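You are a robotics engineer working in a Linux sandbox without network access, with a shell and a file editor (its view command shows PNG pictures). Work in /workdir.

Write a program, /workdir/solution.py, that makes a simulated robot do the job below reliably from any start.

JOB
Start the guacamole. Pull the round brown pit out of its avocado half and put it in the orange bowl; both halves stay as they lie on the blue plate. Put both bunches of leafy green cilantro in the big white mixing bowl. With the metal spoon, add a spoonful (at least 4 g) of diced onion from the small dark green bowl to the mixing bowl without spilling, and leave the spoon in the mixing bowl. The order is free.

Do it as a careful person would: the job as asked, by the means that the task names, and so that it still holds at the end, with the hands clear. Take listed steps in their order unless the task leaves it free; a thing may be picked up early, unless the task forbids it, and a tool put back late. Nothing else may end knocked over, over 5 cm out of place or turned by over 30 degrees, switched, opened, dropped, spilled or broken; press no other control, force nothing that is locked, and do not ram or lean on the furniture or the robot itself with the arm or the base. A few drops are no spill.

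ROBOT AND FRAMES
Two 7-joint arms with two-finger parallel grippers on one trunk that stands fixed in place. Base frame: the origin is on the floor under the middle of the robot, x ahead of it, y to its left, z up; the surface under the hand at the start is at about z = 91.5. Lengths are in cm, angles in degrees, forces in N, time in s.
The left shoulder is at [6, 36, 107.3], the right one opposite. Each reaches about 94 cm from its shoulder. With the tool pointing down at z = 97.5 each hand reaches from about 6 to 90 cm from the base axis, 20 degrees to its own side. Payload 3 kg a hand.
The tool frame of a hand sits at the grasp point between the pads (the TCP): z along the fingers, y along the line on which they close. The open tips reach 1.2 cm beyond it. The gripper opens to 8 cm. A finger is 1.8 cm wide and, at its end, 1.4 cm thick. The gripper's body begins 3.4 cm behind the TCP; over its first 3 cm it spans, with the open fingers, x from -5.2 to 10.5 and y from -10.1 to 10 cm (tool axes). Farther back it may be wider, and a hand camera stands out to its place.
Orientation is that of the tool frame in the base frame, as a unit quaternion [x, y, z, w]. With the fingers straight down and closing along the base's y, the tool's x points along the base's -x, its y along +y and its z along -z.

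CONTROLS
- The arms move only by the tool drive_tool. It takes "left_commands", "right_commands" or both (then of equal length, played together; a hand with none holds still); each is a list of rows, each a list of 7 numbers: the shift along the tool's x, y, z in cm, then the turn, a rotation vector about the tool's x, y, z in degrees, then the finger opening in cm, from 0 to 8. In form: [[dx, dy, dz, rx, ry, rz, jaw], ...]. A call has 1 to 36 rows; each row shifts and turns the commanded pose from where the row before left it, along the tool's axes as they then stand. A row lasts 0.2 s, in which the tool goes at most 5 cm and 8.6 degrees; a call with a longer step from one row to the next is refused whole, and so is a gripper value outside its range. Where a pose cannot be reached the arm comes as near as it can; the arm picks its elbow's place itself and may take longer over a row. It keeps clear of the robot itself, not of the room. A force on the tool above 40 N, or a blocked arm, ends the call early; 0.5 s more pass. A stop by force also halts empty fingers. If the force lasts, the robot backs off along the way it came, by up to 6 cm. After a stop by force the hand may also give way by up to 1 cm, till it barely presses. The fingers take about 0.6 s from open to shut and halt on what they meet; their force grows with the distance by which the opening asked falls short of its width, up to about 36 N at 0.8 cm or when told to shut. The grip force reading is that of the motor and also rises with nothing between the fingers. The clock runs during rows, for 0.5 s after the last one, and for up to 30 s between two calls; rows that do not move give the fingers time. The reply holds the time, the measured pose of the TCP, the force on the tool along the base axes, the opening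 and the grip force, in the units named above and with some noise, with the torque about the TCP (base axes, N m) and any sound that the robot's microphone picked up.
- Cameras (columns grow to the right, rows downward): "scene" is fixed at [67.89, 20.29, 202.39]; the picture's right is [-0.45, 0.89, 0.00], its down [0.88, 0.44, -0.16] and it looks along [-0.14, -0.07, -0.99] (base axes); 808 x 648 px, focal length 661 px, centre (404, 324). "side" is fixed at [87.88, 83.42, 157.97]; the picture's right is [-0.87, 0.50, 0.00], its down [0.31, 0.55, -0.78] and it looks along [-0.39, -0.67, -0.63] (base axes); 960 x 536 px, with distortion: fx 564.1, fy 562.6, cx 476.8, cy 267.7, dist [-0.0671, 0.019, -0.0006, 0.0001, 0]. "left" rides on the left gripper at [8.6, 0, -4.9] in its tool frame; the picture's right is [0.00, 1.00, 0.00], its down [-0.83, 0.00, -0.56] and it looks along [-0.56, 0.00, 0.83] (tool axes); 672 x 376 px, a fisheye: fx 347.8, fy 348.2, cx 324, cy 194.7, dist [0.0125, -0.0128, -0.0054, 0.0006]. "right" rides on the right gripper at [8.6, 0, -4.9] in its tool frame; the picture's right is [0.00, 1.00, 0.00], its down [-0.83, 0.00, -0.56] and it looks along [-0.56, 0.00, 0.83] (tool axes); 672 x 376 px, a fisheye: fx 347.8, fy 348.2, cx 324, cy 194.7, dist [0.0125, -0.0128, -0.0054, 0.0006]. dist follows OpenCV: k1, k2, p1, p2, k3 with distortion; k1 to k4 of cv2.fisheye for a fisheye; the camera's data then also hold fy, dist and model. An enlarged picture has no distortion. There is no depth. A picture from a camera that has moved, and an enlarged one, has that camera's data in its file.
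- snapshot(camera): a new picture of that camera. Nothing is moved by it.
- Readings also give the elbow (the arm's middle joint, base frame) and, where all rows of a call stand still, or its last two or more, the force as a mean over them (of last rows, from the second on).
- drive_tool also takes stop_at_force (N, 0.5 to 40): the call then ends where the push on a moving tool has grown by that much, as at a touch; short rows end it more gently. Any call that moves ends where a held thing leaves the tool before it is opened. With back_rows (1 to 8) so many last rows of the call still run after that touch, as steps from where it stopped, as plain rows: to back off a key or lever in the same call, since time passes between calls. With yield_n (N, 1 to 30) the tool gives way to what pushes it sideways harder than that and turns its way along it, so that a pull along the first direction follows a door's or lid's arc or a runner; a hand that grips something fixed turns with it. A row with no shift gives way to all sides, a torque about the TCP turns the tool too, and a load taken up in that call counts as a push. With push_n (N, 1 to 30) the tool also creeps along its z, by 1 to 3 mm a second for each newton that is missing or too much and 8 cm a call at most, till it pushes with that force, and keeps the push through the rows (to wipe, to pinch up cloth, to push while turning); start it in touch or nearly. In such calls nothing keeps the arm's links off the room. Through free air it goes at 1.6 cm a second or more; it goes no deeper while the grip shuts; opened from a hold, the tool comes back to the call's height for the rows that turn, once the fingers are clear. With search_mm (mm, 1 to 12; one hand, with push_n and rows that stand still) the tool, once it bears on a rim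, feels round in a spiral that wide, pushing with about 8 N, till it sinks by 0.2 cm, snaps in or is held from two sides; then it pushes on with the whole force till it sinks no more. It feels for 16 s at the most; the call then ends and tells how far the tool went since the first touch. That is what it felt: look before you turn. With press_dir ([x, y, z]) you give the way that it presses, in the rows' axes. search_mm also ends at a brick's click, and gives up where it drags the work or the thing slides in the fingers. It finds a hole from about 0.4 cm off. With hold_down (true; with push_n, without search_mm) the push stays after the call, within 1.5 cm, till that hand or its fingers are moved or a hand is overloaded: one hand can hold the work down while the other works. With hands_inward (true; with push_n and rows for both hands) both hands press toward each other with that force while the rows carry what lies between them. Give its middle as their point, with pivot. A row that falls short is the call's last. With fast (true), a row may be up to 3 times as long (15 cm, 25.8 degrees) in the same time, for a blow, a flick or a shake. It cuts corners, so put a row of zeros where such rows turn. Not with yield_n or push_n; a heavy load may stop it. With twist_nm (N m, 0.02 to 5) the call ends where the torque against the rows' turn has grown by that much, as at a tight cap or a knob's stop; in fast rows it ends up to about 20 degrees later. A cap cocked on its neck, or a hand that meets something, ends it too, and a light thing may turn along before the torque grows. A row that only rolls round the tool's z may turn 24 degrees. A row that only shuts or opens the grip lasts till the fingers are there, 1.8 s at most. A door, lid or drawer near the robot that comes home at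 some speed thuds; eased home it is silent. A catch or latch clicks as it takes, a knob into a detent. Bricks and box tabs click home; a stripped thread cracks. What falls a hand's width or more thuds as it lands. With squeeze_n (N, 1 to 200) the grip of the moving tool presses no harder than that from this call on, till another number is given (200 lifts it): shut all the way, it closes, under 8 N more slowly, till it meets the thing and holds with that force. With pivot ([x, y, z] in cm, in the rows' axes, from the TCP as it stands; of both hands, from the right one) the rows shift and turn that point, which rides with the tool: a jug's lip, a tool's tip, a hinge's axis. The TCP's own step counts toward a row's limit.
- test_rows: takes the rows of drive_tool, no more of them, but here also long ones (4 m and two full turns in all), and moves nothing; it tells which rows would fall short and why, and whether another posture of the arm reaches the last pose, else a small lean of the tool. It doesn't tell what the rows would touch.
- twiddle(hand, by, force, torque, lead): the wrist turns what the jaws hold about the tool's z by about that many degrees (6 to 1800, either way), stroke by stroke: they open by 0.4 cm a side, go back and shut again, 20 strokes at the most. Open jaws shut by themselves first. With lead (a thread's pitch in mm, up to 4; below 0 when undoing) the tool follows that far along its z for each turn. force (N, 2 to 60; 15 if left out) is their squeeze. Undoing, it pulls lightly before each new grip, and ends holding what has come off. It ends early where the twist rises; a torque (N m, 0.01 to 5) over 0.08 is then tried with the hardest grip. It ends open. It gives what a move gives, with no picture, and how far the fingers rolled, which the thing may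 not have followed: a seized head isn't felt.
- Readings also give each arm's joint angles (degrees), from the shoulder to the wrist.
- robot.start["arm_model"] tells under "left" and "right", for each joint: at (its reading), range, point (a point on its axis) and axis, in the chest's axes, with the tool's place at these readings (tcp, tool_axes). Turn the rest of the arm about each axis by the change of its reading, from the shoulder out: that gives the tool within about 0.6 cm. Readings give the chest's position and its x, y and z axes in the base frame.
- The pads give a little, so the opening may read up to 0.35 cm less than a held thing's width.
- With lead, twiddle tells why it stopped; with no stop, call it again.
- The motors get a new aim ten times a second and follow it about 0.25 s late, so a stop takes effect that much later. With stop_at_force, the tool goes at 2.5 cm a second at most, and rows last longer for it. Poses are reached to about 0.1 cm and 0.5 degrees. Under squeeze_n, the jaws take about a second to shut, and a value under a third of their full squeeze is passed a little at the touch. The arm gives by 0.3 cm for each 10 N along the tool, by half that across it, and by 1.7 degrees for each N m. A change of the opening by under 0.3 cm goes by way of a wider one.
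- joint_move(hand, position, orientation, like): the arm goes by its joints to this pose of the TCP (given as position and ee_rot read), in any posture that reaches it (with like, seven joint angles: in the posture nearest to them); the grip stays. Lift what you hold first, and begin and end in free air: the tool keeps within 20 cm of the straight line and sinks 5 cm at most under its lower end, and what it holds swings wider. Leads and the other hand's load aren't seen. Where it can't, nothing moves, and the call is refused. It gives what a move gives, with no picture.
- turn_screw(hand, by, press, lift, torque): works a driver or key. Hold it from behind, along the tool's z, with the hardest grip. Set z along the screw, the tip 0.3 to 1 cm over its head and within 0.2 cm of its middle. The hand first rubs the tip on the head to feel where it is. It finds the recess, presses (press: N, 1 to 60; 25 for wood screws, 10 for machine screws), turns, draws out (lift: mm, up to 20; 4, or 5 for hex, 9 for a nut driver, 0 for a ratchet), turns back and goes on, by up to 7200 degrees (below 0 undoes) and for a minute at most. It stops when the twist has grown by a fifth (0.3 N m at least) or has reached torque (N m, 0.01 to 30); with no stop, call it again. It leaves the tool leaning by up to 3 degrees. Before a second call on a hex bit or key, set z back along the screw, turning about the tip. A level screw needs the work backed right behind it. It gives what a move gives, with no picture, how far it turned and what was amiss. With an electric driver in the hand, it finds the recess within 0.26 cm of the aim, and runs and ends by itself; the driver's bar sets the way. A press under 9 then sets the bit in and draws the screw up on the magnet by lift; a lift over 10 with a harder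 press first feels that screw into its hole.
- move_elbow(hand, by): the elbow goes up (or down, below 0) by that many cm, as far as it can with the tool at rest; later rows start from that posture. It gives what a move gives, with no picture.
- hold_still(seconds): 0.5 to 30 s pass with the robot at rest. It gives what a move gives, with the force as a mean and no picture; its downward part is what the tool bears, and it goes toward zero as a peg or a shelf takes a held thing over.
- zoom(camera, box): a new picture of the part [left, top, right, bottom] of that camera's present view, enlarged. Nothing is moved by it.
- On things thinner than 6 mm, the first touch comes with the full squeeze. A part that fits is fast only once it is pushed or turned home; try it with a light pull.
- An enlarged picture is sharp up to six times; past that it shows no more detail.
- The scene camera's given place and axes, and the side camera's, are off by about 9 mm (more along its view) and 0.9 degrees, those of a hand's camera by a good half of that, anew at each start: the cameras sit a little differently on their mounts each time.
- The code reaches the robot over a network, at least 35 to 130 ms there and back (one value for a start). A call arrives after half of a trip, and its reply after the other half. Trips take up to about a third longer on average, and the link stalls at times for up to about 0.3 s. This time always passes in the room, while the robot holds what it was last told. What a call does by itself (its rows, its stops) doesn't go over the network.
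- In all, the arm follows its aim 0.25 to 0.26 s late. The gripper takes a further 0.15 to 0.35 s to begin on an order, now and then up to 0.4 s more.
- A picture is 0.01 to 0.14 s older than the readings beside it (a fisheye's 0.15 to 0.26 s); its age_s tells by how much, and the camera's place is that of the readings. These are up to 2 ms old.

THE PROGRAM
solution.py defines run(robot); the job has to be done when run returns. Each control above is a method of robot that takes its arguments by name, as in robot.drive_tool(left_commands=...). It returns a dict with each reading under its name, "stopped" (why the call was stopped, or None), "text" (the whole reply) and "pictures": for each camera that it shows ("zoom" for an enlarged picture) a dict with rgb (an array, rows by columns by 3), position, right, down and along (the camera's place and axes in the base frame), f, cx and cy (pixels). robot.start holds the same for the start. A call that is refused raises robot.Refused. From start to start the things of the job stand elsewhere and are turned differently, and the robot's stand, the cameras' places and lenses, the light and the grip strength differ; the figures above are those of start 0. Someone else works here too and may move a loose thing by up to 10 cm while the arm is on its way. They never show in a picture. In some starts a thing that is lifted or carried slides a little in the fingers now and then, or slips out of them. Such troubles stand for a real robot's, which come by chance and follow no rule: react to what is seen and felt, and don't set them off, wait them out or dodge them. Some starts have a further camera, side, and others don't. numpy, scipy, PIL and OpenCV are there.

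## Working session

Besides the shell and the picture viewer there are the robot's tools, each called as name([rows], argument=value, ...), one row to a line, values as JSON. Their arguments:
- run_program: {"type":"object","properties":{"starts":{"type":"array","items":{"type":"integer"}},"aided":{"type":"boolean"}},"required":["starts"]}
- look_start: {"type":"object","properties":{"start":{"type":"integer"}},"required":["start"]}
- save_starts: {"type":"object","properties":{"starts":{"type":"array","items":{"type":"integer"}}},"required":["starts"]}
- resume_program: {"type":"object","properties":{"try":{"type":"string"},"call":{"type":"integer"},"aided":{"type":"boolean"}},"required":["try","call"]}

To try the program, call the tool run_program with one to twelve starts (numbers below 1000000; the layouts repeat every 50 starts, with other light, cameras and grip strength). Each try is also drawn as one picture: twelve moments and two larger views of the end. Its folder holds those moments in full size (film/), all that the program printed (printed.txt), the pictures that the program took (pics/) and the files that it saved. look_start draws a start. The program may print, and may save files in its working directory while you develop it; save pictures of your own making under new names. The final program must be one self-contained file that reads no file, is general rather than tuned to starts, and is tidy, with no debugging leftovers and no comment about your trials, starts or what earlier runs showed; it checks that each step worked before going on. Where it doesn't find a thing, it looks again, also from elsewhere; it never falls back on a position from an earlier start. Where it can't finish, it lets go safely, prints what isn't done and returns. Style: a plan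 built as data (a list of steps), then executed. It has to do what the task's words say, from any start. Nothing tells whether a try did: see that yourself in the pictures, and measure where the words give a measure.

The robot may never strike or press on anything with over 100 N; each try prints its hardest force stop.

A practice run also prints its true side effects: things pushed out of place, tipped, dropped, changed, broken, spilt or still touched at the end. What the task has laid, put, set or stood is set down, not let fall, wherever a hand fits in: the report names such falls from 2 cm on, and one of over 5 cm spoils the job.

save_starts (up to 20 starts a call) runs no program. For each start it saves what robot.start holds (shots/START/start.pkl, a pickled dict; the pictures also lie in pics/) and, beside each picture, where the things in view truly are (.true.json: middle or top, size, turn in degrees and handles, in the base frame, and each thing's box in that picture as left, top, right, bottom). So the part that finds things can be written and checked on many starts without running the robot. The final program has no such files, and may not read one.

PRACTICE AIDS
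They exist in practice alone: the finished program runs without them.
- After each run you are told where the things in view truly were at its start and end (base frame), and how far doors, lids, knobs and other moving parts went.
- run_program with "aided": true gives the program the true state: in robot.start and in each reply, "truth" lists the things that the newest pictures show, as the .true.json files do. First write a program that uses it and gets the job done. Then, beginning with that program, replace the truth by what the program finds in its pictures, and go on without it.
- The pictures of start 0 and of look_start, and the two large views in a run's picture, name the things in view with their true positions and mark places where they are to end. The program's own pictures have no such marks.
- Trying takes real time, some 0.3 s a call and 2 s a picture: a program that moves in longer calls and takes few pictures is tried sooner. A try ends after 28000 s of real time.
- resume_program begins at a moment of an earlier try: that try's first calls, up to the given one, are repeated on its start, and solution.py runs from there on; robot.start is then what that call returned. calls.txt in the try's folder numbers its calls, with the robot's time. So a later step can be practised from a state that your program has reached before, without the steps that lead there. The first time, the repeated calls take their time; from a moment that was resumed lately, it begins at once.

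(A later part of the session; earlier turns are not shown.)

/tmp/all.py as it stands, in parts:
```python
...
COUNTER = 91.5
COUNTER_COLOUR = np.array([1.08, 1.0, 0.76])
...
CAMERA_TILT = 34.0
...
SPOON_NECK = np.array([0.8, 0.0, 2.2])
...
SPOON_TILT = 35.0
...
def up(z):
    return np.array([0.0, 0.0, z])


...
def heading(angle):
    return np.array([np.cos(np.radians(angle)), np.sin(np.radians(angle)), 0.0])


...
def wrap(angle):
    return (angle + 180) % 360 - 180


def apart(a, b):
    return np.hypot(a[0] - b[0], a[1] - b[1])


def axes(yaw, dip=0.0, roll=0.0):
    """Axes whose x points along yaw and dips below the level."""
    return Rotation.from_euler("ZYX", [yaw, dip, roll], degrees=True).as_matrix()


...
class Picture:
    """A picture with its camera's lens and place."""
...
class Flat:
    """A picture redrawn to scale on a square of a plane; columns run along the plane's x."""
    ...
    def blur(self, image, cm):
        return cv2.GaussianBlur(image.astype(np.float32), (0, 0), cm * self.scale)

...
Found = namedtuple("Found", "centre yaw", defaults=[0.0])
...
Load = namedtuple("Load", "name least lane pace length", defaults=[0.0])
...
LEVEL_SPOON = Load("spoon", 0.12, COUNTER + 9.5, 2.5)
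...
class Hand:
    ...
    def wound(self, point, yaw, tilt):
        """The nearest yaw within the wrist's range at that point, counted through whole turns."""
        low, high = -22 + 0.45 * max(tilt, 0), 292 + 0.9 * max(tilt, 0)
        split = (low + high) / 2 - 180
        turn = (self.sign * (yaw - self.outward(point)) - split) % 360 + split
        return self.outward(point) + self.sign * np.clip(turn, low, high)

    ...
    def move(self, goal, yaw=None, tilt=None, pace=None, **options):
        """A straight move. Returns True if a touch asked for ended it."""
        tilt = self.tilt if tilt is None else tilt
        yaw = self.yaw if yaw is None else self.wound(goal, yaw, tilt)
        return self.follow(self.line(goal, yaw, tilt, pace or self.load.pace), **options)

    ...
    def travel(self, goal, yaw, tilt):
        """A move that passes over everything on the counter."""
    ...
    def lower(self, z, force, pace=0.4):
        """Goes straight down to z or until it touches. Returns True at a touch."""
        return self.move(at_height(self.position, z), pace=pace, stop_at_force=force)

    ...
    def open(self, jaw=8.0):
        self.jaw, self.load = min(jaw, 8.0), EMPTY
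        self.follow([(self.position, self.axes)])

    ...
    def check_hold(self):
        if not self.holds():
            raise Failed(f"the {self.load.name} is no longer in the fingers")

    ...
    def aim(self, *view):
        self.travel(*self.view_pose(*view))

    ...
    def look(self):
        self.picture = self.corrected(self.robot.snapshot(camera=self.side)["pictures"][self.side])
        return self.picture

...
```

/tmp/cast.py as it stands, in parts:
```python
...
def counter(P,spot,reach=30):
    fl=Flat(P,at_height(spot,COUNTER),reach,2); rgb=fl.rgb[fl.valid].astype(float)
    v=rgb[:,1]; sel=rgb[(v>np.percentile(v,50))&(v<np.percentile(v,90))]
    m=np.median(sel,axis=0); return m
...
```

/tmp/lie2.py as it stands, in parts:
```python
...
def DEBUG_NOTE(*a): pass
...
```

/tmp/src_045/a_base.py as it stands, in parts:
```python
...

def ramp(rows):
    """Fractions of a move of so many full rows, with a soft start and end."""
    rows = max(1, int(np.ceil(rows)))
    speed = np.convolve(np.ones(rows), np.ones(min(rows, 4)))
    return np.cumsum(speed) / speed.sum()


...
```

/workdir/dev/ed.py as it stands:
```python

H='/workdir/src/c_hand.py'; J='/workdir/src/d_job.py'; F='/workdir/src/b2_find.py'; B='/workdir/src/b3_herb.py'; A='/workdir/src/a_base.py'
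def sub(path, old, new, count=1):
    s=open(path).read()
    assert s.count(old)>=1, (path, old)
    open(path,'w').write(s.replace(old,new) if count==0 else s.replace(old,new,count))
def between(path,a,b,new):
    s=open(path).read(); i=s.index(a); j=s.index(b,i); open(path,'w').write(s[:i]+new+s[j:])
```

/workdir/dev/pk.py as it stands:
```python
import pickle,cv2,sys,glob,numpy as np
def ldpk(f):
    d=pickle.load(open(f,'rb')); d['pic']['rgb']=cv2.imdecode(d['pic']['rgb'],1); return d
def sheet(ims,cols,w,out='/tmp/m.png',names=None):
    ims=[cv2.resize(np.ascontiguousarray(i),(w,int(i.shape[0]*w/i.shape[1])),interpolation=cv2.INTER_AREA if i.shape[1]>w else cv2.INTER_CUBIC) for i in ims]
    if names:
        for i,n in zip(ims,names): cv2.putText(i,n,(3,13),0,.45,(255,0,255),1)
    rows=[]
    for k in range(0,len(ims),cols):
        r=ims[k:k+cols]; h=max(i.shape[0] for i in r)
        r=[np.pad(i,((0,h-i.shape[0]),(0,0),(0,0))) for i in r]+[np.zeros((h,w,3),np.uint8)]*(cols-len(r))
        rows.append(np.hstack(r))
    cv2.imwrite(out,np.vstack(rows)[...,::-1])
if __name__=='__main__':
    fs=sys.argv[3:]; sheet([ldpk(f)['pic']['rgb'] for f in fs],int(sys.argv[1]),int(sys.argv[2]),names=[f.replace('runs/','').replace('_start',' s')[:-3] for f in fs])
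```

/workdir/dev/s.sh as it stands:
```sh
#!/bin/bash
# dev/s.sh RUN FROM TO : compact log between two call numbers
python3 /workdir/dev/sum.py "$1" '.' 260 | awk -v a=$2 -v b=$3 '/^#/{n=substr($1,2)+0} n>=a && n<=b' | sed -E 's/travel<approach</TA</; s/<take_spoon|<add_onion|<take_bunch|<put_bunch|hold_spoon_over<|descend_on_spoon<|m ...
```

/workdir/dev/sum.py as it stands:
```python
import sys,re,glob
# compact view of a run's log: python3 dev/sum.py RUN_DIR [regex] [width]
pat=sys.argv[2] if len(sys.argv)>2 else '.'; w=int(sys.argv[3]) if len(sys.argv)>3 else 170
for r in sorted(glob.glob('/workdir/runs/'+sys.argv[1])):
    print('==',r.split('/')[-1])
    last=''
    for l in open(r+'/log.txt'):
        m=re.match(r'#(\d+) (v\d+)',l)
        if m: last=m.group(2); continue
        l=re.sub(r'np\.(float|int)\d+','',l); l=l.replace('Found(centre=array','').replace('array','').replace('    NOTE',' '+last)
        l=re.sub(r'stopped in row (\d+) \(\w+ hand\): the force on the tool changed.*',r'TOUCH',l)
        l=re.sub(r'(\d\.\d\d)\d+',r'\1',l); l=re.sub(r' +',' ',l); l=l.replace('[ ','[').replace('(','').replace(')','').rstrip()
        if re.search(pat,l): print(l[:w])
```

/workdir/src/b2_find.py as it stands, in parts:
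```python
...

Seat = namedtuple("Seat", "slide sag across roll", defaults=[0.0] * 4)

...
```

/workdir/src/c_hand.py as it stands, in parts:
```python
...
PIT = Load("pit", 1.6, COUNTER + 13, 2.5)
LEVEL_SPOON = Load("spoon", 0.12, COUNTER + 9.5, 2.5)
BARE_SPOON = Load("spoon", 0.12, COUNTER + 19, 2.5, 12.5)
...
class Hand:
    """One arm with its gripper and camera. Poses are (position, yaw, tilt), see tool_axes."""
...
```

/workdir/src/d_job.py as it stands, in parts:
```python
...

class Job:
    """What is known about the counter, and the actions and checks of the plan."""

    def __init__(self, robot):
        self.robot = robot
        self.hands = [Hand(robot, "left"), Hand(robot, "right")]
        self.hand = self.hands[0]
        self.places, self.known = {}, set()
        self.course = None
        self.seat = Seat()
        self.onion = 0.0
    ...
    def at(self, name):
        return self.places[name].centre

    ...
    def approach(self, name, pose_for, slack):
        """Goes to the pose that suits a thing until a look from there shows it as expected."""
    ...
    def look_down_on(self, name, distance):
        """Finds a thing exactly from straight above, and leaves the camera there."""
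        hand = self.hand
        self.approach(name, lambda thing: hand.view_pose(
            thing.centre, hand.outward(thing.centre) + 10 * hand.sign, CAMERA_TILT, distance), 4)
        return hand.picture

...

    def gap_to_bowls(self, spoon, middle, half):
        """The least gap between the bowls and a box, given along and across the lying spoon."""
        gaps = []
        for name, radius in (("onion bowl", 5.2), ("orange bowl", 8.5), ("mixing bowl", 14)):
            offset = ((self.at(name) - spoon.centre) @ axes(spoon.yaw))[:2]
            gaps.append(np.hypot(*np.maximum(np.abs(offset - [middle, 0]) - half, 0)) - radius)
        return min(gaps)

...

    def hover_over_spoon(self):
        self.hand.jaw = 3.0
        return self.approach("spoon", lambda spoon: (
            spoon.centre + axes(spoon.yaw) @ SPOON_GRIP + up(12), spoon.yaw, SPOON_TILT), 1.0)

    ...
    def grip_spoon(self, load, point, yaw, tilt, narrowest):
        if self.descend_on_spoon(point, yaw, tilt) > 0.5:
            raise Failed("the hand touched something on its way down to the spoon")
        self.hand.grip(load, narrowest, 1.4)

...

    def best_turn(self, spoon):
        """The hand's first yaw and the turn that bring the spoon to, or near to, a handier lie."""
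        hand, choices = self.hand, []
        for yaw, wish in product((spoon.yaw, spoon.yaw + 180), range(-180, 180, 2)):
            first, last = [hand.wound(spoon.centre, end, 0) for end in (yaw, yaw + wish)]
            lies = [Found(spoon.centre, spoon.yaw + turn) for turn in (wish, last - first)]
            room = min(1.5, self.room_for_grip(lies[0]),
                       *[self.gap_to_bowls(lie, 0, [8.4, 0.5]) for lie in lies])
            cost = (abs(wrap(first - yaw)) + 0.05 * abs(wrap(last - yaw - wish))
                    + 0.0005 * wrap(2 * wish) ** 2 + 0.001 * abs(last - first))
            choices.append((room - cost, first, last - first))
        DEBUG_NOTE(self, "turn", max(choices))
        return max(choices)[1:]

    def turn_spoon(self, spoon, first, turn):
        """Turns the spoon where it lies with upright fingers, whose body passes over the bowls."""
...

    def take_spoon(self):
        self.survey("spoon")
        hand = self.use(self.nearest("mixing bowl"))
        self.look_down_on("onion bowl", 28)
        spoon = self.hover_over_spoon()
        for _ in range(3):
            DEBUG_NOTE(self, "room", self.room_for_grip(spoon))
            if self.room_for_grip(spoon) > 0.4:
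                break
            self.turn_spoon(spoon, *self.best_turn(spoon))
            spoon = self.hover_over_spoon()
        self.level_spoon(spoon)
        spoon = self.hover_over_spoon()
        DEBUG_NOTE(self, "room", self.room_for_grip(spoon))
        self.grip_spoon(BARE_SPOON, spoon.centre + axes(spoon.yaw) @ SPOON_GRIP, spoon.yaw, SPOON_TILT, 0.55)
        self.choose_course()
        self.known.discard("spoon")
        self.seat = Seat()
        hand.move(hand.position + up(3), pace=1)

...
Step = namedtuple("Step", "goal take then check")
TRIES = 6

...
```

```bash
cd /workdir && dev/s.sh 046_start106 42 320 | grep -E 'grip|TOUCH|held|Seat|spoon \[|pressed|room|turn |measure_seat|put_back|area|scoop|pour' | grep -v 'travel<grip_spoon\|settle<grip\|rise<' | sed -E 's/ \[-?[0-9]+ -?[0-9]+ -?[0-9]+ -?[0-9]+ -?[0-9]+ -?[0-9]+ -?[0-9]+\]//' | cut -c1-120
```

```text
#45 TA<hover_over_spoon [44.16 11.22 109.39] w 3.04
#46 TA<hover_over_spoon [44.04 11.23 105.13] w 3.04
 v14 spoon [40.24, 10.03, 91.5 ], yaw=239.32 [0.58]
#48 TA<hover_over_spoon [41.79 12.45 105.01] w 3.04
 v15 spoon [40.24, 10.05, 91.5 ], yaw=239.76 [0.56]
 v15 room -4.06 []
 v15 turn 1.32, 239.76, -180.0 []
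#51 travel<turn_spoon [40. 9.19 104.47] w 3.04
#54 lower<grip_spoon<turn_spoon [39.88 9.45 93.64] w 3.04
#55 grip<grip_spoon<turn_spoon [39.89 9.44 93.65] w 0.54
#56 grip<grip_spoon<turn_spoon [39.89 9.44 93.65] w 0.54
#57 turn_spoon [39.94 9.38 95.65] w 0.54
 v16 spoon [42.92, 10.19, 91.5 ], yaw=237.91 [0.60]
#67 TA<hover_over_spoon [44.55 12.74 109.43] w 2.97
#68 TA<hover_over_spoon [44.39 12.84 105.06] w 2.97
 v18 spoon [40.87, 11.62, 91.5 ], yaw=237.64 [0.56]
#70 TA<hover_over_spoon [42.16 14.17 104.93] w 2.97
 v19 spoon [40.88, 11.54, 91.5 ], yaw=237.57 [0.50]
 v19 room -4.08 []
 v19 turn 1.32, 237.57, -180.0 []
#73 travel<turn_spoon [40.18 10.89 104.73] w 2.97
#76 lower<grip_spoon<turn_spoon [40.58 10.88 93.53] w 2.97
#77 grip<grip_spoon<turn_spoon [40.59 10.87 93.53] w 0.54
#78 grip<grip_spoon<turn_spoon [40.59 10.87 93.53] w 0.54
#79 turn_spoon [40.42 10.89 95.56] w 0.54
#81 travel<turn_spoon [40.45 10.89 100.85] w 0.01  the held thing left the tool; the commanded pose is now the measured 
 v20 spoon [45.26, 14.61, 91.5 ], yaw=245.42 [0.53]
#90 TA<hover_over_spoon [46.7 17.27 109.36] w 3.02
#91 TA<hover_over_spoon [46.42 17.45 105.16] w 3.02
 v22 spoon [42.85, 16.11, 91.5 ], yaw=248.79 [0.61]
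#94 TA<hover_over_spoon [44.01 18.7 104.93] w 3.02
 v23 spoon [42.92, 16.18, 91.5 ], yaw=248.06 [0.58]
 v23 room -0.67 []
 v23 turn 1.19, 68.06, 12.00 []
#97 travel<turn_spoon [42.54 15.34 104.66] w 3.02
#100 lower<grip_spoon<turn_spoon [42.58 15.49 93.62] w 3.02
#101 grip<grip_spoon<turn_spoon [42.58 15.49 93.62] w 0.49
#102 grip<grip_spoon<turn_spoon [42.58 15.49 93.62] w 0.49
#103 turn_spoon [42.57 15.43 95.68] w 0.49
#104 travel<turn_spoon [42.82 15.41 96.66] w 0.49
#105 lower<turn_spoon [42.81 15.39 93.7 ] w 0.49
#106 open<turn_spoon [42.81 15.39 93.7 ] w 2.99
#108 TA<hover_over_spoon [43.33 19.05 105.1 ] w 2.99
 v24 spoon [43.01, 16.08, 91.5 ], yaw=261.62 [0.60]
 v24 room 1.82 []
#110 travel<level_spoon [43.45 19.02 96.96] w 0.0
#111 settle<level_spoon [43.43 19.01 97.17] w 0.0
#112 lower<level_spoon [43.45 19.05 93.98] w 0.0 TOUCH
 v24 pressed 0.88 []
#113 level_spoon [43.43 19.03 95.39] w 0.0
#114 TA<hover_over_spoon [43.4 19.08 105.03] w 3.0
 v25 spoon [43.3 , 15.96, 91.5 ], yaw=262.05 [0.56]
 v25 room 1.76 []
#118 lower<grip_spoon [43.89 18.99 93.38] w 3.0
#120 grip<grip_spoon [43.79 18.9 93.09] w 0.84
#121 grip<grip_spoon [43.79 18.9 93.09] w 0.84
#122 take_spoon [43.64 18.85 95.95] w 0.84
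 v26 spoon [46.51, 19.45, 91.5 ], yaw=250.43 [0.54]
#131 TA<hover_over_spoon [47.64 21.96 109.63] w 3.01
#132 TA<hover_over_spoon [47.6 22.28 105.12] w 3.01
 v28 spoon [44.3 , 20.78, 91.5 ], yaw=251.14 [0.58]
#134 TA<hover_over_spoon [45.34 23.4 105.18] w 3.01
 v29 spoon [44.33, 20.83, 91.5 ], yaw=250.41 [0.57]
 v29 room -0.03 []
 v29 turn -0.03, 250.41, 0.0 []
#137 travel<turn_spoon [44.04 20.19 104.7 ] w 3.01
#140 lower<grip_spoon<turn_spoon [43.96 20.02 93.7 ] w 3.01
#141 grip<grip_spoon<turn_spoon [43.95 20.02 93.7 ] w 0.57
#142 grip<grip_spoon<turn_spoon [43.95 20.02 93.7 ] w 0.57
#143 turn_spoon [43.95 20.04 95.65] w 0.57
#144 travel<turn_spoon [43.94 20.03 96.76] w 0.57
#145 lower<turn_spoon [43.9 20.05 93.76] w 0.57
#146 open<turn_spoon [43.9 20.05 93.76] w 3.05
#148 TA<hover_over_spoon [45.23 23.63 104.93] w 3.05
 v30 spoon [44.3 , 20.76, 91.5 ], yaw=251.24 [0.57]
 v30 room 0.04 []
 v30 turn 0.04, 251.24, 0.0 []
#151 travel<turn_spoon [43.83 19.9 104.62] w 3.05
#154 lower<grip_spoon<turn_spoon [43.97 20.18 93.93] w 3.05
#156 grip<grip_spoon<turn_spoon [44.08 19.9 93.68] w 0.56
#157 grip<grip_spoon<turn_spoon [44.08 19.9 93.68] w 0.56
#158 turn_spoon [44.16 19.87 95.7 ] w 0.56
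#159 travel<turn_spoon [44.22 19.99 96.66] w 0.56
#160 lower<turn_spoon [44.08 20. 93.7 ] w 0.56
#161 open<turn_spoon [44.08 19.99 93.7 ] w 3.01
#163 TA<hover_over_spoon [45.37 23.49 105.06] w 3.01
 v31 spoon [44.29, 20.99, 91.5 ], yaw=249.62 [0.56]
 v31 room -0.17 []
 v31 turn -0.17, 69.62, 0.0 []
#166 travel<turn_spoon [43.89 20.22 104.71] w 3.01
#169 lower<grip_spoon<turn_spoon [44.21 20.25 93.78] w 3.01
#170 grip<grip_spoon<turn_spoon [44.2 20.27 93.79] w 0.53
#171 grip<grip_spoon<turn_spoon [44.21 20.27 93.79] w 0.53
#172 turn_spoon [44.27 20.12 96.02] w 0.54
#173 travel<turn_spoon [44.19 20.28 96.95] w 0.54
#174 lower<turn_spoon [44.2 20.14 93.92] w 0.54
#175 open<turn_spoon [44.21 20.14 93.92] w 3.04
#177 TA<hover_over_spoon [45.47 23.71 105.46] w 3.04
 v32 spoon [44.45, 20.87, 91.5 ], yaw=248.47 [0.56]
#179 travel<level_spoon [45.68 23.66 97.19] w 0.0
#180 settle<level_spoon [45.62 23.57 97.19] w 0.0
#181 lower<level_spoon [45.6 23.49 94.36] w 0.0 TOUCH
 v32 pressed 1.26 []
#182 level_spoon [45.74 23.61 95.81] w 0.0
#183 TA<hover_over_spoon [45.46 23.69 105.08] w 3.0
 v33 spoon [44.43, 20.88, 91.5 ], yaw=249.08 [0.55]
 v33 room -0.13 []
#187 lower<grip_spoon [45.47 23.65 94.49] w 3.0 TOUCH
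 v34 spoon [46.58, 19.55, 91.5 ], yaw=248.92 [0.57]
#196 TA<hover_over_spoon [47.71 22.01 109.52] w 2.97
#197 TA<hover_over_spoon [47.7 22.41 104.96] w 2.97
 v36 spoon [44.41, 20.83, 91.5 ], yaw=248.48 [0.57]
#199 TA<hover_over_spoon [45.67 23.6 104.92] w 2.97
 v37 spoon [44.41, 20.9 , 91.5 ], yaw=248.89 [0.56]
 v37 room -0.14 []
 v37 turn -0.13, 68.89, 2.0 []
#202 travel<turn_spoon [44.18 20.29 104.59] w 2.97
#205 lower<grip_spoon<turn_spoon [44.03 20.21 93.57] w 2.97
#206 grip<grip_spoon<turn_spoon [44.03 20.21 93.57] w 0.55
#207 grip<grip_spoon<turn_spoon [44.03 20.21 93.57] w 0.55
#208 turn_spoon [44.01 20.19 95.62] w 0.55
#209 travel<turn_spoon [44.09 20.16 96.59] w 0.0
 v38 spoon [47.03, 20.48, 91.5 ], yaw=249.14 [0.62]
#217 TA<hover_over_spoon [48.02 23.08 109.49] w 2.96
#218 TA<hover_over_spoon [47.84 23.4 104.99] w 2.96
 v40 spoon [44.82, 21.78, 91.5 ], yaw=248.77 [0.59]
#220 TA<hover_over_spoon [45.73 24.71 105.13] w 2.96
 v41 spoon [44.79, 21.67, 91.5 ], yaw=249.54 [0.52]
 v41 room -0.99 []
 v41 turn -0.58, 69.54, 150.0 []
#223 travel<turn_spoon [44.4 20.85 104.62] w 2.96
#226 lower<grip_spoon<turn_spoon [44.28 20.71 93.66] w 2.96
#227 grip<grip_spoon<turn_spoon [44.28 20.71 93.67] w 0.53
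#228 grip<grip_spoon<turn_spoon [44.28 20.71 93.67] w 0.53
#229 turn_spoon [44.35 20.87 95.66] w 0.53
#231 travel<turn_spoon [45.26 22.03 96.54] w 0.53
#232 lower<turn_spoon [45.17 22.1 93.73] w 0.53
#233 open<turn_spoon [45.15 22.11 93.69] w 3.01
#235 TA<hover_over_spoon [42.23 19.78 105.13] w 3.01
 v42 spoon [44.07, 21.21, 91.5 ], yaw=39.00 [0.60]
 v42 room 2.0 []
#237 travel<level_spoon [41.53 19.37 97.17] w 0.01
#238 settle<level_spoon [41.73 19.33 97.09] w 0.01
#239 lower<level_spoon [41.76 19.21 93.96] w 0.01 TOUCH
 v42 pressed 0.85 []
#240 level_spoon [41.73 19.28 95.41] w 0.01
#241 TA<hover_over_spoon [41.78 19.22 105.08] w 2.99
 v43 spoon [44.07, 21.17, 91.5 ], yaw=39.08 [0.59]
 v43 room 2.0 []
#245 lower<grip_spoon [41.94 19.26 93.17] w 2.99
#246 grip<grip_spoon [41.95 19.28 93.17] w 0.83
#247 grip<grip_spoon [41.95 19.28 93.17] w 0.83
#248 take_spoon [41.77 19.19 96.29] w 0.83
#250 TA<measure_seat [66.49 7.24 105.89] w 0.83
 v44 grip Seatslide=-0.30, sag=-1.91, across=-0.03, roll=1.99 [[-0.3 , -1.92, -0.03, 1.99], 0.70]
#253 TA<scoop [46.6 15.24 105.97] w 0.83
#255 sweep<scoop [46.6 5.77 106. ] w 0.83
#256 sweep<scoop [48.42 6.98 107.74] w 0.83
#257 sweep<scoop [46.89 5.86 97.28] w 0.81
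#258 scoop [46.7 6.01 97.37] w 0.82
#259 scoop [46.96 5.89 106.51] w 0.82
#260 TA<pour [64.01 8.37 106.37] w 0.76
#262 sweep<pour [64.56 8.36 106.38] w 0.76
#263 sweep<pour [67.13 10.31 106.16] w 0.76
#264 sweep<pour [64.27 8.15 105.92] w 0.76
 v48 onion area 7.71 []
#270 TA<measure_seat [64.57 7.69 105.9 ] w 0.76
 v49 grip Seatslide=-1.32, sag=3.34, across=-0.09, roll=0.87 [[-1.33, 3.35, -0.09, 0.87], 0.72]
#273 TA<scoop [47.58 15.54 105.99] w 0.72
#275 sweep<scoop [47.45 6.26 105.88] w 0.72
#276 sweep<scoop [48.75 7.38 106.91] w 0.72
#277 sweep<scoop [47.56 6.44 97.26] w 0.72
#278 scoop [47.49 6.39 97.32] w 0.72
#279 scoop [47.74 6.5 106.51] w 0.72
#280 TA<pour [65.36 9.08 106.41] w 0.72
#282 sweep<pour [67.43 10.43 105.29] w 0.72
#283 sweep<pour [64.97 8.76 106.03] w 0.72
 v53 onion area 9.66 []
#289 TA<measure_seat [65.39 8.41 106. ] w 0.66
 v54 grip Seatslide=-1.80, sag=4.24, across=-0.04, roll=-0.16 [[-1.8 , 4.24, -0.05, -0.17], 0.64]
#292 travel<put_back [41.85 19.28 99.48] w 0.66
#293 lower<put_back [41.91 19.25 93.66] w 0.66 TOUCH
#294 open<put_back [41.91 19.24 93.66] w 1.88
```

```bash
cd /workdir && dev/s.sh 046_start120 42 150 | grep -v 'rise<' | sed -E 's/ \[-?[0-9]+ -?[0-9]+ -?[0-9]+ -?[0-9]+ -?[0-9]+ -?[0-9]+ -?[0-9]+\]//' | cut -c1-110
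```

```text
#43 TA<look_down_on [56. 4.34 110.45] w 4.49
 v13 onion bowl [59.51, 1.88, 91.5 ], yaw=0.0 [0.79]
#45 TA<hover_over_spoon [55.74 12.14 104.99] w 3.03
 v14 spoon [52.19, 11.57, 91.5 ], yaw=177.42 [0.67]
 v14 room -5.2 []
 v14 turn 1.32, 177.42, -180.0 []
#48 travel<turn_spoon [51.35 11.59 104.57] w 3.03
#49 travel<grip_spoon<turn_spoon [51.35 11.59 97.61] w 3.03
#50 settle<grip_spoon<turn_spoon [51.4 11.6 97.65] w 3.03
#51 lower<grip_spoon<turn_spoon [51.43 11.58 93.61] w 3.03
#52 grip<grip_spoon<turn_spoon [51.43 11.58 93.61] w 0.61
#53 grip<grip_spoon<turn_spoon [51.43 11.58 93.61] w 0.61
#54 turn_spoon [51.41 11.61 95.62] w 0.61
#56 travel<turn_spoon [53.06 11.53 96.62] w 0.61 F [0.4, 0.4, -2.2]
#57 lower<turn_spoon [53.05 11.56 93.79] w 0.61
#58 open<turn_spoon [53.04 11.56 93.8 ] w 2.94
#60 TA<hover_over_spoon [49.13 11.78 104.95] w 2.94
 v15 spoon [52.26, 11.58, 91.5 ], yaw=358.06 [0.53]
 v15 room 1.97 []
#62 travel<level_spoon [49.28 11.66 97.03] w 0.0
#63 settle<level_spoon [49.26 11.67 97.12] w 0.0
#64 lower<level_spoon [49.38 11.72 93.18] w 0.0
#65 settle<level_spoon [49.2 11.7 93.07] w 0.0
 v15 pressed 0.0 []
#66 level_spoon [49.19 11.65 94.58] w 0.0
#67 wait<free_hand [49.2 11.64 94.58] w 0.0
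#68 open<free_hand [49.2 11.64 94.58] w 1.49
#70 travel<park<wide_views<survey [34.91 47.89 126.41] w 1.49
#71 park<wide_views<survey [35.01 47.99 126.36] w 1.49
 v16 spoon [60.08, 14.1 , 91.5 ], yaw=-0.60 [0.54]
#73 TA<look_down_on [55.41 3.59 110.62] w 1.49
 v17 onion bowl [59.49, 1.92, 91.5 ], yaw=0.0 [0.80]
#75 TA<hover_over_spoon [57.01 14.04 105.07] w 3.02
 v18 spoon [59.68, 12.85, 91.5 ], yaw=356.14 [0.47]
#77 TA<hover_over_spoon [56.64 13.05 105.07] w 3.02
 v19 spoon [59.68, 13.26, 91.5 ], yaw=-0.86 [0.59]
 v19 room -0.77 []
 v19 turn -1.60, 179.13, 4.0 []
#80 travel<turn_spoon [60.43 13.17 104.64] w 3.02
#81 travel<grip_spoon<turn_spoon [60.39 13.14 97.64] w 3.02
#82 settle<grip_spoon<turn_spoon [60.47 13.26 97.77] w 3.02
#83 lower<grip_spoon<turn_spoon [60.52 13.36 93.7 ] w 3.02
#84 grip<grip_spoon<turn_spoon [60.53 13.37 93.7 ] w 0.54
#85 grip<grip_spoon<turn_spoon [60.53 13.37 93.7 ] w 0.54
#86 turn_spoon [60.51 13.32 95.65] w 0.54
#87 travel<turn_spoon [60.48 13.45 96.69] w 0.54
#88 lower<turn_spoon [60.54 13.35 93.77] w 0.54
#89 open<turn_spoon [60.55 13.35 93.78] w 3.06
#91 TA<hover_over_spoon [56.73 13.16 105.12] w 3.06
 v20 spoon [59.7 , 12.82, 91.5 ], yaw=-0.88 [0.52]
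 v20 room -0.89 []
 v20 turn -1.89, 179.11, 4.0 []
#94 travel<turn_spoon [60.51 12.93 104.73] w 3.06
#95 travel<grip_spoon<turn_spoon [60.56 12.91 97.77] w 3.06
#96 settle<grip_spoon<turn_spoon [60.51 12.8 97.64] w 3.06
#97 lower<grip_spoon<turn_spoon [60.53 12.81 93.53] w 3.06
#98 grip<grip_spoon<turn_spoon [60.53 12.82 93.53] w 0.55
#99 grip<grip_spoon<turn_spoon [60.53 12.82 93.53] w 0.55
#100 turn_spoon [60.51 12.85 95.55] w 0.54
#101 travel<turn_spoon [60.51 12.86 96.56] w 0.54
#102 lower<turn_spoon [60.53 12.87 93.69] w 0.55
#103 open<turn_spoon [60.53 12.88 93.69] w 2.95
#105 TA<hover_over_spoon [56.73 12.67 104.9 ] w 2.95
 v21 spoon [59.61, 12.9 , 91.5 ], yaw=4.94 [0.55]
 v21 room -1.89 []
 v21 turn -1.76, 184.94, -2.0 []
#108 travel<turn_spoon [60.34 12.98 104.55] w 2.95
#109 travel<grip_spoon<turn_spoon [60.37 12.94 97.56] w 2.95
#110 settle<grip_spoon<turn_spoon [60.38 12.95 97.66] w 2.95
#111 lower<grip_spoon<turn_spoon [60.45 12.97 93.63] w 2.95
#112 grip<grip_spoon<turn_spoon [60.46 12.96 93.64] w 0.56
#113 grip<grip_spoon<turn_spoon [60.46 12.96 93.64] w 0.56
#114 turn_spoon [60.46 13.02 95.65] w 0.56
#115 travel<turn_spoon [60.42 13.03 96.63] w 0.56
#116 lower<turn_spoon [60.46 12.97 93.79] w 0.56
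#117 open<turn_spoon [60.46 12.97 93.79] w 2.96
#119 TA<hover_over_spoon [56.66 12.76 105.08] w 2.96
 v22 spoon [59.64, 12.77, 91.5 ], yaw=5.32 [0.53]
#121 travel<level_spoon [56.69 12.54 97.09] w 0.0
#122 settle<level_spoon [56.69 12.55 97.1 ] w 0.0
#123 lower<level_spoon [56.71 12.43 94.36] w 0.0 TOUCH
 v22 pressed 1.26 []
#124 level_spoon [56.69 12.48 95.93] w 0.0
#125 TA<hover_over_spoon [56.57 12.52 105.09] w 3.01
 v23 spoon [59.7 , 12.96, 91.5 ], yaw=3.69 [0.54]
 v23 room -1.73 []
#127 travel<grip_spoon [56.64 12.72 97.12] w 3.01
#128 settle<grip_spoon [56.74 12.81 97.1 ] w 3.01
#129 lower<grip_spoon [56.72 12.82 94.09] w 3.01 TOUCH
#130 wait<free_hand [56.72 12.81 94.09] w 3.01
#131 open<free_hand [56.7 12.9 94.1] w 4.5
#133 travel<park<wide_views<survey [35.13 48. 126.49] w 4.5
 v24 spoon [60.12, 13.9 , 91.5 ], yaw=4.15 [0.58]
#135 TA<look_down_on [55.45 3.61 110.62] w 4.5
 v25 onion bowl [59.51, 1.85, 91.5 ], yaw=0.0 [0.79]
#137 TA<hover_over_spoon [57.15 13.66 105.11] w 3.01
 v26 spoon [59.72, 12.97, 91.5 ], yaw=3.11 [0.53]
#139 TA<hover_over_spoon [56.74 12.85 105.12] w 3.01
 v27 spoon [59.68, 12.92, 91.5 ], yaw=3.89 [0.55]
 v27 room -1.71 []
 v27 turn -1.71, 183.89, 0.0 []
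#142 travel<turn_spoon [60.5 12.97 104.69] w 3.01
#143 travel<grip_spoon<turn_spoon [60.42 12.96 97.69] w 3.01
#144 settle<grip_spoon<turn_spoon [60.51 13.06 97.7 ] w 3.01
#145 lower<grip_spoon<turn_spoon [60.53 12.98 93.62] w 3.01
#146 grip<grip_spoon<turn_spoon [60.52 13.01 93.63] w 0.55
#147 grip<grip_spoon<turn_spoon [60.52 13.01 93.63] w 0.55
#148 turn_spoon [60.48 13.02 95.64] w 0.55
#149 travel<turn_spoon [60.46 13.04 96.72] w 0.55
#150 lower<turn_spoon [60.46 13.04 93.81] w 0.55
```

```bash
cd /workdir && ls runs/046_start120/v0[1-2]* runs/046_start120/v1[3-9]* | xargs -n1 basename | tr '\n' ' '; python3 dev/pk.py 2 760 runs/046_start120/v16*.pk runs/046_start106/v26*.pk runs/046_start120/v17*.pk runs/046_start120/v19*.pk
```

```text
v01_find_things-survey.pk v02_take_pit-use.pk v13_take_spoon-look_down_on.pk v14_take_spoon-hover_over_spoon.pk v15_take_spoon-hover_over_spoon.pk v16_take_spoon-survey.pk v17_take_spoon-look_down_on.pk v18_take_spoon-hover_over_spoon.pk v19_take_spoon-hover_over_spoon.pk 
```

View /tmp/m.png

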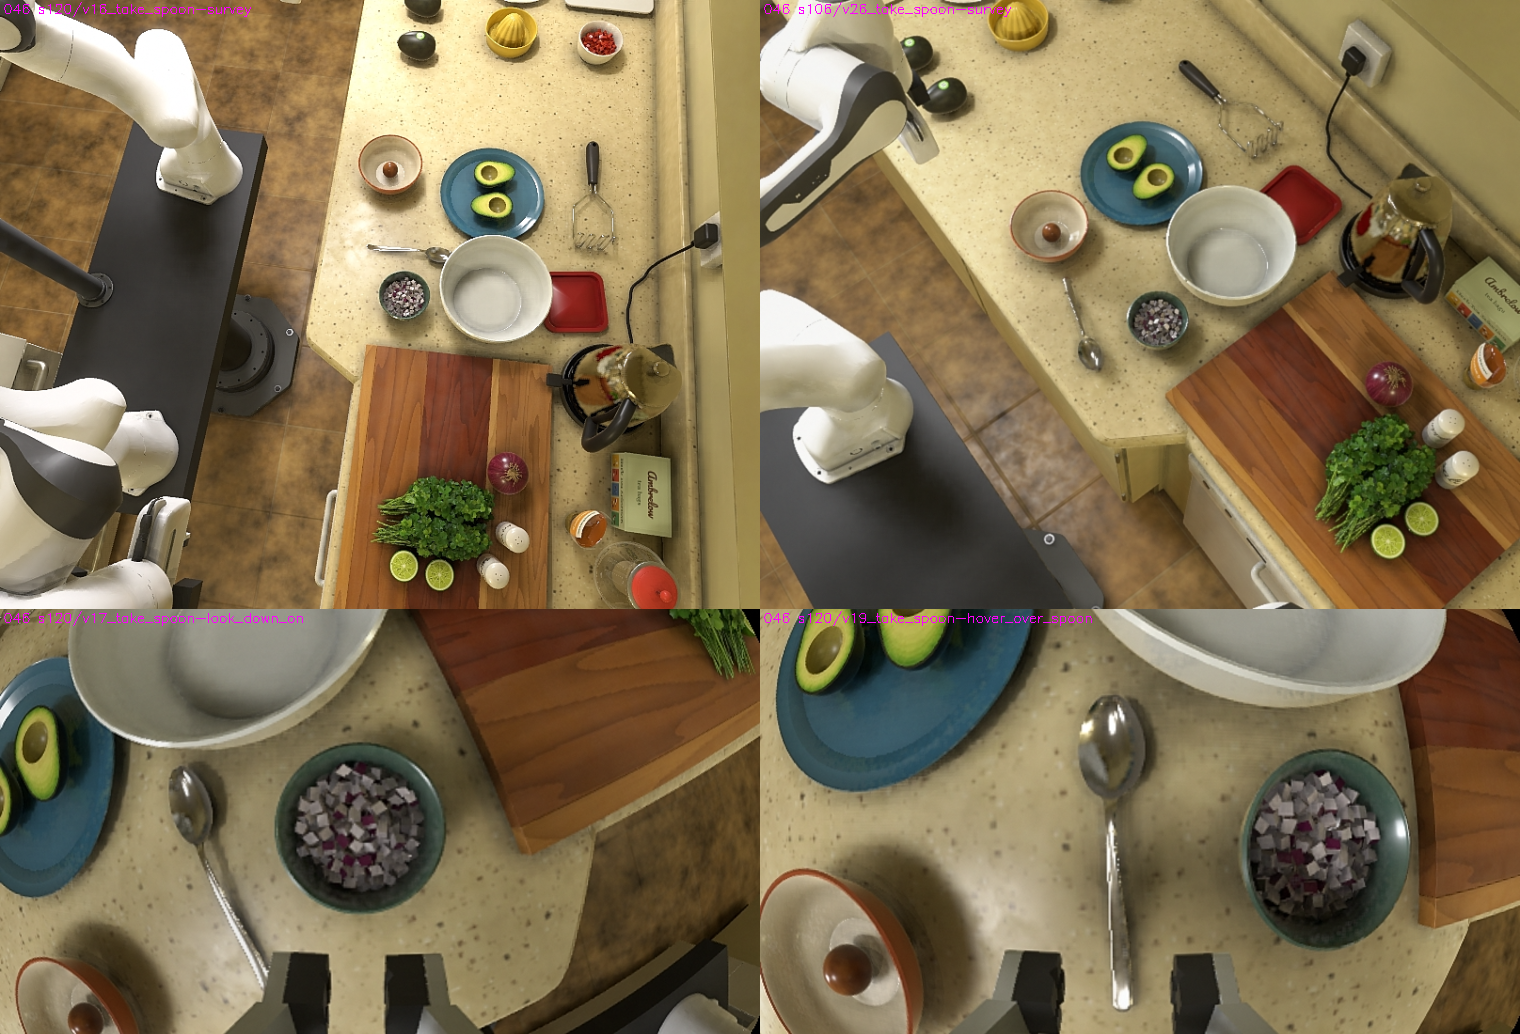

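```bash
cd /workdir && for r in runs/0[34]*_start*; do [ -f $r/log.txt ] && grep -H 'held thing left' $r/log.txt | sed -E 's/runs\///; s/\/log.txt//; s/ F \[[^]]*\] \[[^]]*\]//; s/\((left|right) hand\): the held.*//; s/stopped in //' | cut -c1-130; done; ls -d runs/0[34]*_start* | wc -l; grep -l 'no longer in the fingers' runs/0[34]*/printed.txt
```

```text
032_start22:#107 222.0 move<take_bunch [ 67.93 -24.72  99.17] w 3.68 row 4 
032_start22:#129 277.8 move<take_bunch [ 70.54 -23.61 100.29] w 3.51 row 4 
032_start25:#122 249.8 move<take_bunch [ 62.91 -19.52 102.21] w 2.8 row 6 
032_start33:#187 421.8 move<take_bunch [ 67.91 -24.59 102.18] w 3.26 row 6 
032_start33:#208 477.7 move<take_bunch [ 68.48 -24.17  99.11] w 3.92 row 4 
038_start34:#133 285.3 grip<take_bunch [ 69.05 -27.69  97.62] w 4.89 row 1 
038_start37:#70 133.9 move<rise<travel<approach<hold_spoon_over<measure_seat<add_onion [49.14 17.42 95.96] w 0.0 row 1 
038_start42:#112 257.9 move<rise<travel<approach<hold_spoon_over<measure_seat<add_onion [43.71 26.3  97.22] w 0.01 row 3 
038_start42:#136 308.9 travel<approach<hold_spoon_over<measure_seat<add_onion [ 43.34  27.3  105.7 ] w 0.02 row 1 
045_start46:#192 446.9 travel<approach<put_bunch [ 65.97 -25.72 109.21] w 5.24 row 6 
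045_start60:#74 143.3 move<rise<travel<approach<hold_spoon_over<measure_seat<add_onion [ 47.25  10.91 104.86] w 0.0 row 7 
045_start76:#120 260.8 travel<put_back<add_onion [ 51.27  15.75 114.59] w 0.01 row 18 
045_start76:#210 520.4 move<lower<put_back<add_onion [43.52 25.3  94.97] w 0.0 row 14 
046_start106:#58 115.7 move<rise<travel<turn_spoon<take_spoon [ 39.92   9.29 100.88] w 0.0 row 5 
046_start106:#81 166.9 travel<turn_spoon<take_spoon [ 40.45  10.89 100.85] w 0.01 row 3 
046_start106:#123 263.1 move<rise<travel<approach<hold_spoon_over<measure_seat<add_onion [ 43.58  18.86 110.35] w 0.0 row 9 
67
runs/046_start106/printed.txt
```

```bash
cd /workdir && python3 - <<'E'
exec(open('dev/ed.py').read())
sub(A,'''def ramp(rows):''','''def box_gap(place, box, points):
    """The gap between the points and a box (middle, half length, half width) along a place's yaw."""
    offsets = ((np.reshape(points, (-1, 3)) - place.centre) @ axes(place.yaw))[:, :2] - [box[0], 0]
    return np.linalg.norm(np.maximum(np.abs(offsets) - box[1:], 0), axis=1).min()


def ramp(rows):''')
sub(A,'offsets = ((np.reshape(points, (-1, 3)) - place.centre) @ axes(place.yaw))[:, :2] - [box[0], 0]\n    return np.linalg.norm(np.maximum(np.abs(offsets)','local = ((np.reshape(points, (-1, 3)) - place.centre) @ axes(place.yaw))[:, :2] - [box[0], 0]\n    return np.linalg.norm(np.maximum(np.abs(local)')
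sub(F,'''Seat = namedtuple(''','''def clutter_round(picture, spoon):
    """Points round the lying spoon at which the picture shows no bare counter."""
    flat = Flat(picture, spoon.centre, 22, 4)
    red, green, blue_part = np.log(flat.blur(flat.rgb, 0.5) / COUNTER_COLOUR + 8).transpose(2, 0, 1)
    bare = flat.valid & (np.abs(red - green) < 0.1) & (np.abs(blue_part - green + 0.1) < 0.3)
    own = np.all(np.abs((flat.points - spoon.centre) @ axes(spoon.yaw)) < [11, 3, 1], axis=-1)
    return flat.points[::4, ::4][~(bare | own)[::4, ::4] | (flat.radius[::4, ::4] > 21)]


Seat = namedtuple(''')
between(J,'    def gap_to_bowls(self, spoon, middle, half):','    def hover_over_spoon(self):','''    def gap_to_bowls(self, place, box):
        return min(box_gap(place, box, self.at(name)) - radius for name, radius in BOWL_ROOM.items())

    def room_for_grip(self, spoon):
        """The least room that the bowls and the arm's range leave the leaning hand at the spoon."""
        hand = self.hand
        skew = max(hand.skew(spoon.centre, spoon.yaw + margin, SPOON_TILT) for margin in (-6, 6))
        wrist = spoon.centre - 15 * heading(spoon.yaw)
        return min(2.0 - 0.3 * skew, apart(wrist, hand.shoulder) - 30.5,
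                   self.gap_to_bowls(spoon, LEANING_HAND))

''')
between(J,'    def best_turn(self, spoon):','    def take_spoon(self):','''    def best_lie(self, spoon, clutter):
        """A handier lie for the spoon nearby, and the hand's yaw at the start of the way there."""
        hand, bowl = self.hand, self.at("mixing bowl")
        firsts = [hand.wound(spoon.centre, yaw, 0) for yaw in (spoon.yaw, spoon.yaw + 180)
                  if hand.skew(spoon.centre, yaw, 0) < 1]
        choices = []
        for first, x, y, yaw in product(firsts, range(-8, 9, 2), range(-8, 9, 2), range(0, 360, 6)):
            centre = spoon.centre + [x, y, 0]
            last = hand.wound(centre, yaw, 0)
            lie = Found(centre, spoon.yaw + last - first)
            room = min(1.5, self.room_for_grip(lie), self.gap_to_bowls(lie, LYING_SPOON),
                       box_gap(lie, LYING_SPOON, clutter) - 2)
            crowded = sum(max(0, 11 - box_gap(place, UPRIGHT_HAND, bowl))
                          for place in (Found(spoon.centre, first), Found(centre, last)))
            effort = 0.05 * np.hypot(x, y) + 0.002 * abs(last - first)
            choices.append((room - crowded - effort, lie, first))
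        DEBUG_NOTE(self, "lie", max(choices, key=lambda choice: choice[0]))
        return max(choices, key=lambda choice: choice[0])[1:]

    def move_spoon(self, spoon):
        """Lays the spoon in a handier place with upright fingers, whose body passes over the bowls."""
        hand = self.hand
        outward = hand.outward(spoon.centre)
        hand.aim(spoon.centre - 6 * heading(outward), outward + 10 * hand.sign, CAMERA_TILT, 38)
        lie, first = self.best_lie(spoon, clutter_round(hand.look(), spoon))
        spoon = self.approach("spoon", lambda seen: (
            seen.centre + up(13), first + wrap(seen.yaw - spoon.yaw), 0), 1.0)
        first, last = hand.yaw, hand.yaw + lie.yaw - spoon.yaw
        neck, goal = [place.centre + axes(place.yaw) @ SPOON_NECK for place in (spoon, lie)]
        self.grip_spoon(LEVEL_SPOON, neck, first, 0, 0.25)
        hand.move(hand.position + up(2), pace=0.7)
        hand.travel(goal + up(3), last, 0)
        hand.check_hold()
        hand.lower(goal[2] + 0.1, 3, 0.3)
        hand.open(3.0)
        self.places["spoon"] = lie

''')
sub(J,'self.turn_spoon(spoon, *self.best_turn(spoon))','self.move_spoon(spoon)')
sub(J,'''

class Job:''','''
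# Boxes (see box_gap) round what must stay clear of the bowls, and the radius kept free at each.
LYING_SPOON = (0.0, 8.4, 0.5)
LEANING_HAND = (-6.9, 2.6, 10.2)
UPRIGHT_HAND = (2.7, 7.9, 10.2)
BOWL_ROOM = {"onion bowl": 5.2, "orange bowl": 8.5, "mixing bowl": 14.0}


class Job:''')
sub(H,'LEVEL_SPOON = Load("spoon", 0.12, COUNTER + 9.5, 2.5)','LEVEL_SPOON = Load("spoon", 0.12, COUNTER + 12.5, 2.5)')
E
cat > /tmp/t_cl.py <<'E'
exec(open('/workdir/dev/env.py').read())
import re
tiles=[]
for r in sorted(glob.glob('/workdir/runs/04[56]_start*'))[::2]:
    f=sorted(glob.glob(r+'/v*_take_spoon-look_down_on.pk'))[0]; d=ldpk(f)
    L=open(r+'/log.txt').read()
    bal=np.array(re.search(r'NOTE mount \(array\(\[[^\]]*\]\), array\(\[([^\]]*)\]',L).group(1).split(','),float)
    m=re.search(r'NOTE spoon Found\(centre=array\(\[([^\]]*)\]\), yaw=(?:np.float64\()?([-\d.]+)',L[L.index('hover_over_spoon'):])
    sp=Found(np.array(m.group(1).split(','),float),float(m.group(2)))
    p=Picture({**d['pic'],'rgb':np.uint8(np.minimum(d['pic']['rgb']*bal,255))})
    pts=clutter_round(p,sp); fl=Flat(p,sp.centre,22,6); im=fl.rgb.copy()
    for q in pts:
        x,y=((q-sp.centre)[:2]*6+fl.half).round().astype(int); cv2.circle(im,(x,y),1,(255,0,255),-1)
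    tiles.append(im)
rows=[np.hstack(tiles[i:i+4]) for i in range(0,12,4)]
cv2.imwrite('/tmp/m.png',np.vstack(rows)[...,::-1])
E
python3 /tmp/t_cl.py
```

```text
(no output)
```

View /tmp/m.png

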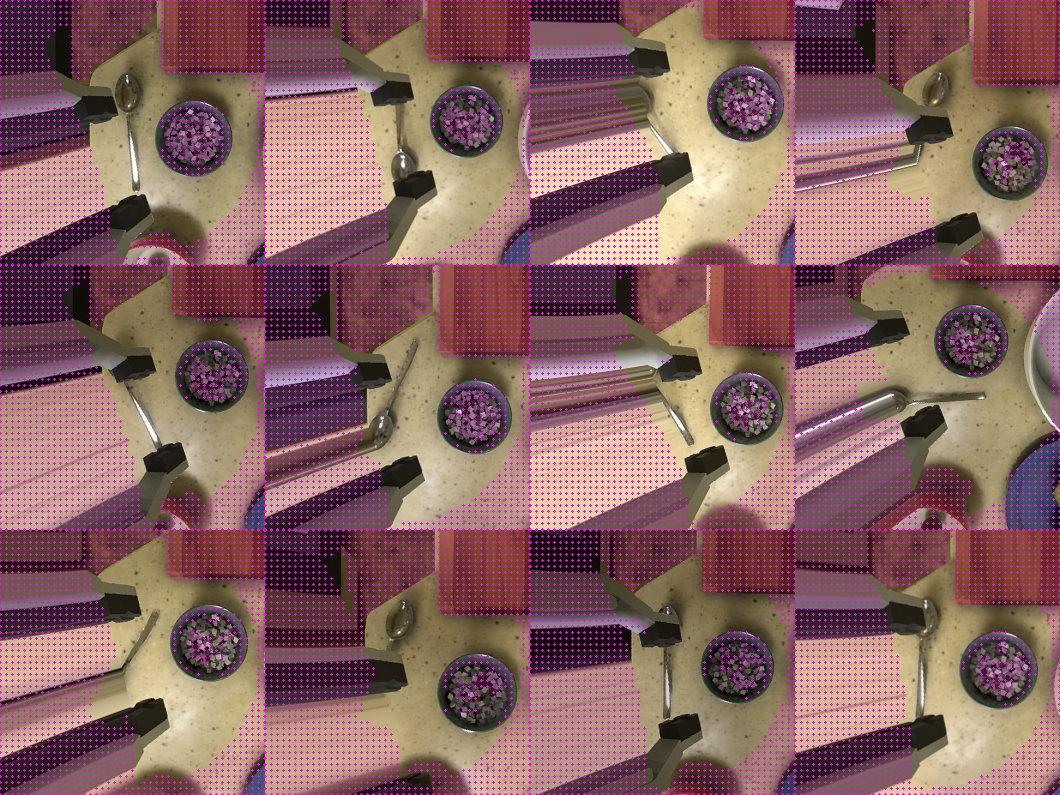

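```bash
cd /workdir && python3 - <<'E'
exec(open('dev/ed.py').read())
between(F,'def clutter_round(picture, spoon):','Seat = namedtuple(','''def clutter_round(picture, spoon):
    """Points round the lying spoon at which the picture shows no bare counter."""
    flat = Flat(picture, spoon.centre, 22, 4)
    red, green, blue_part = np.log(flat.blur(flat.rgb, 0.5) / COUNTER_COLOUR + 8).transpose(2, 0, 1)
    bare = ((np.abs(red - green) < 0.1) & (np.abs(blue_part - green + 0.1) < 0.3)
            & (green > np.median(green[flat.radius < 6]) - 0.9) & flat.valid & (flat.radius < 21))
    bare |= np.all(np.abs((flat.points - spoon.centre) @ axes(spoon.yaw)) < [11, 3, 1], axis=-1)
    return flat.points[::4, ::4][~bare[::4, ::4]]


''')
between(J,'        spoon = self.approach("spoon", lambda seen: (','        hand.check_hold()\n        hand.lower(goal[2] + 0.1','''        neck, goal = [place.centre + axes(place.yaw) @ SPOON_NECK for place in (spoon, lie)]
        hand.travel(neck + up(11), first, 0)
        self.grip_spoon(LEVEL_SPOON, neck, first, 0, 0.25)
        hand.move(hand.position + up(2), pace=0.7)
        hand.travel(goal + up(3), first + lie.yaw - spoon.yaw, 0)
''')
sub(J,'TRIES = 6','TRIES = 10')
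E
./build.sh; python3 - <<'E'
import time
exec(open('/workdir/dev/env.py').read()); exec(open('/workdir/src/c_hand.py').read()); exec(open('/workdir/src/d_job.py').read())
def DEBUG_NOTE(j,n,v): print(n,v)
for sp,B in ((Found(np.array([59.7,12.9,91.5]),0.),[(59.5,2),(52.9,31.4),(77,4.5)]),(Found(np.array([44.3,20.8,91.5]),250.),[(54.5,12),(50,38),(72,14.5)]),(Found(np.array([46.6,15.7,91.5]),117.),[(59.5,12),(51.1,41.6),(77,14.5)])):
    job=Job.__new__(Job); h=Hand.__new__(Hand); h.sign=1; h.shoulder=np.array([6,36,107.3]); job.hand=h
    job.places={n:Found(np.array([*p,91.5])) for n,p in zip(('onion bowl','orange bowl','mixing bowl'),B)}
    cl=np.array([[B[2][0]-37-k,y,91.5] for y in range(-10,45) for k in range(10)])
    t=time.time(); l,f=job.best_lie(sp,cl); print(job.room_for_grip(sp),job.room_for_grip(l),time.time()-t)
E
```

```text
1471 solution.py
lie (np.float64(1.183772233983162), Found(centre=array([53.7, 10.9, 91.5]), yaw=np.float64(0.0)), np.float64(180.0))
-1.0406731313829178 2.0 2.6502602100372314
lie (np.float64(1.396), Found(centre=array([44.3, 18.8, 91.5]), yaw=np.float64(252.0)), np.float64(250.0))
0.11222789447393211 1.9999999999999916 2.633549928665161
lie (np.float64(1.31), Found(centre=array([46.6, 13.7, 91.5]), yaw=np.float64(72.00000000000001)), np.float64(116.99999999999999))
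-5.2 1.9561970972413611 1.3288238048553467
```

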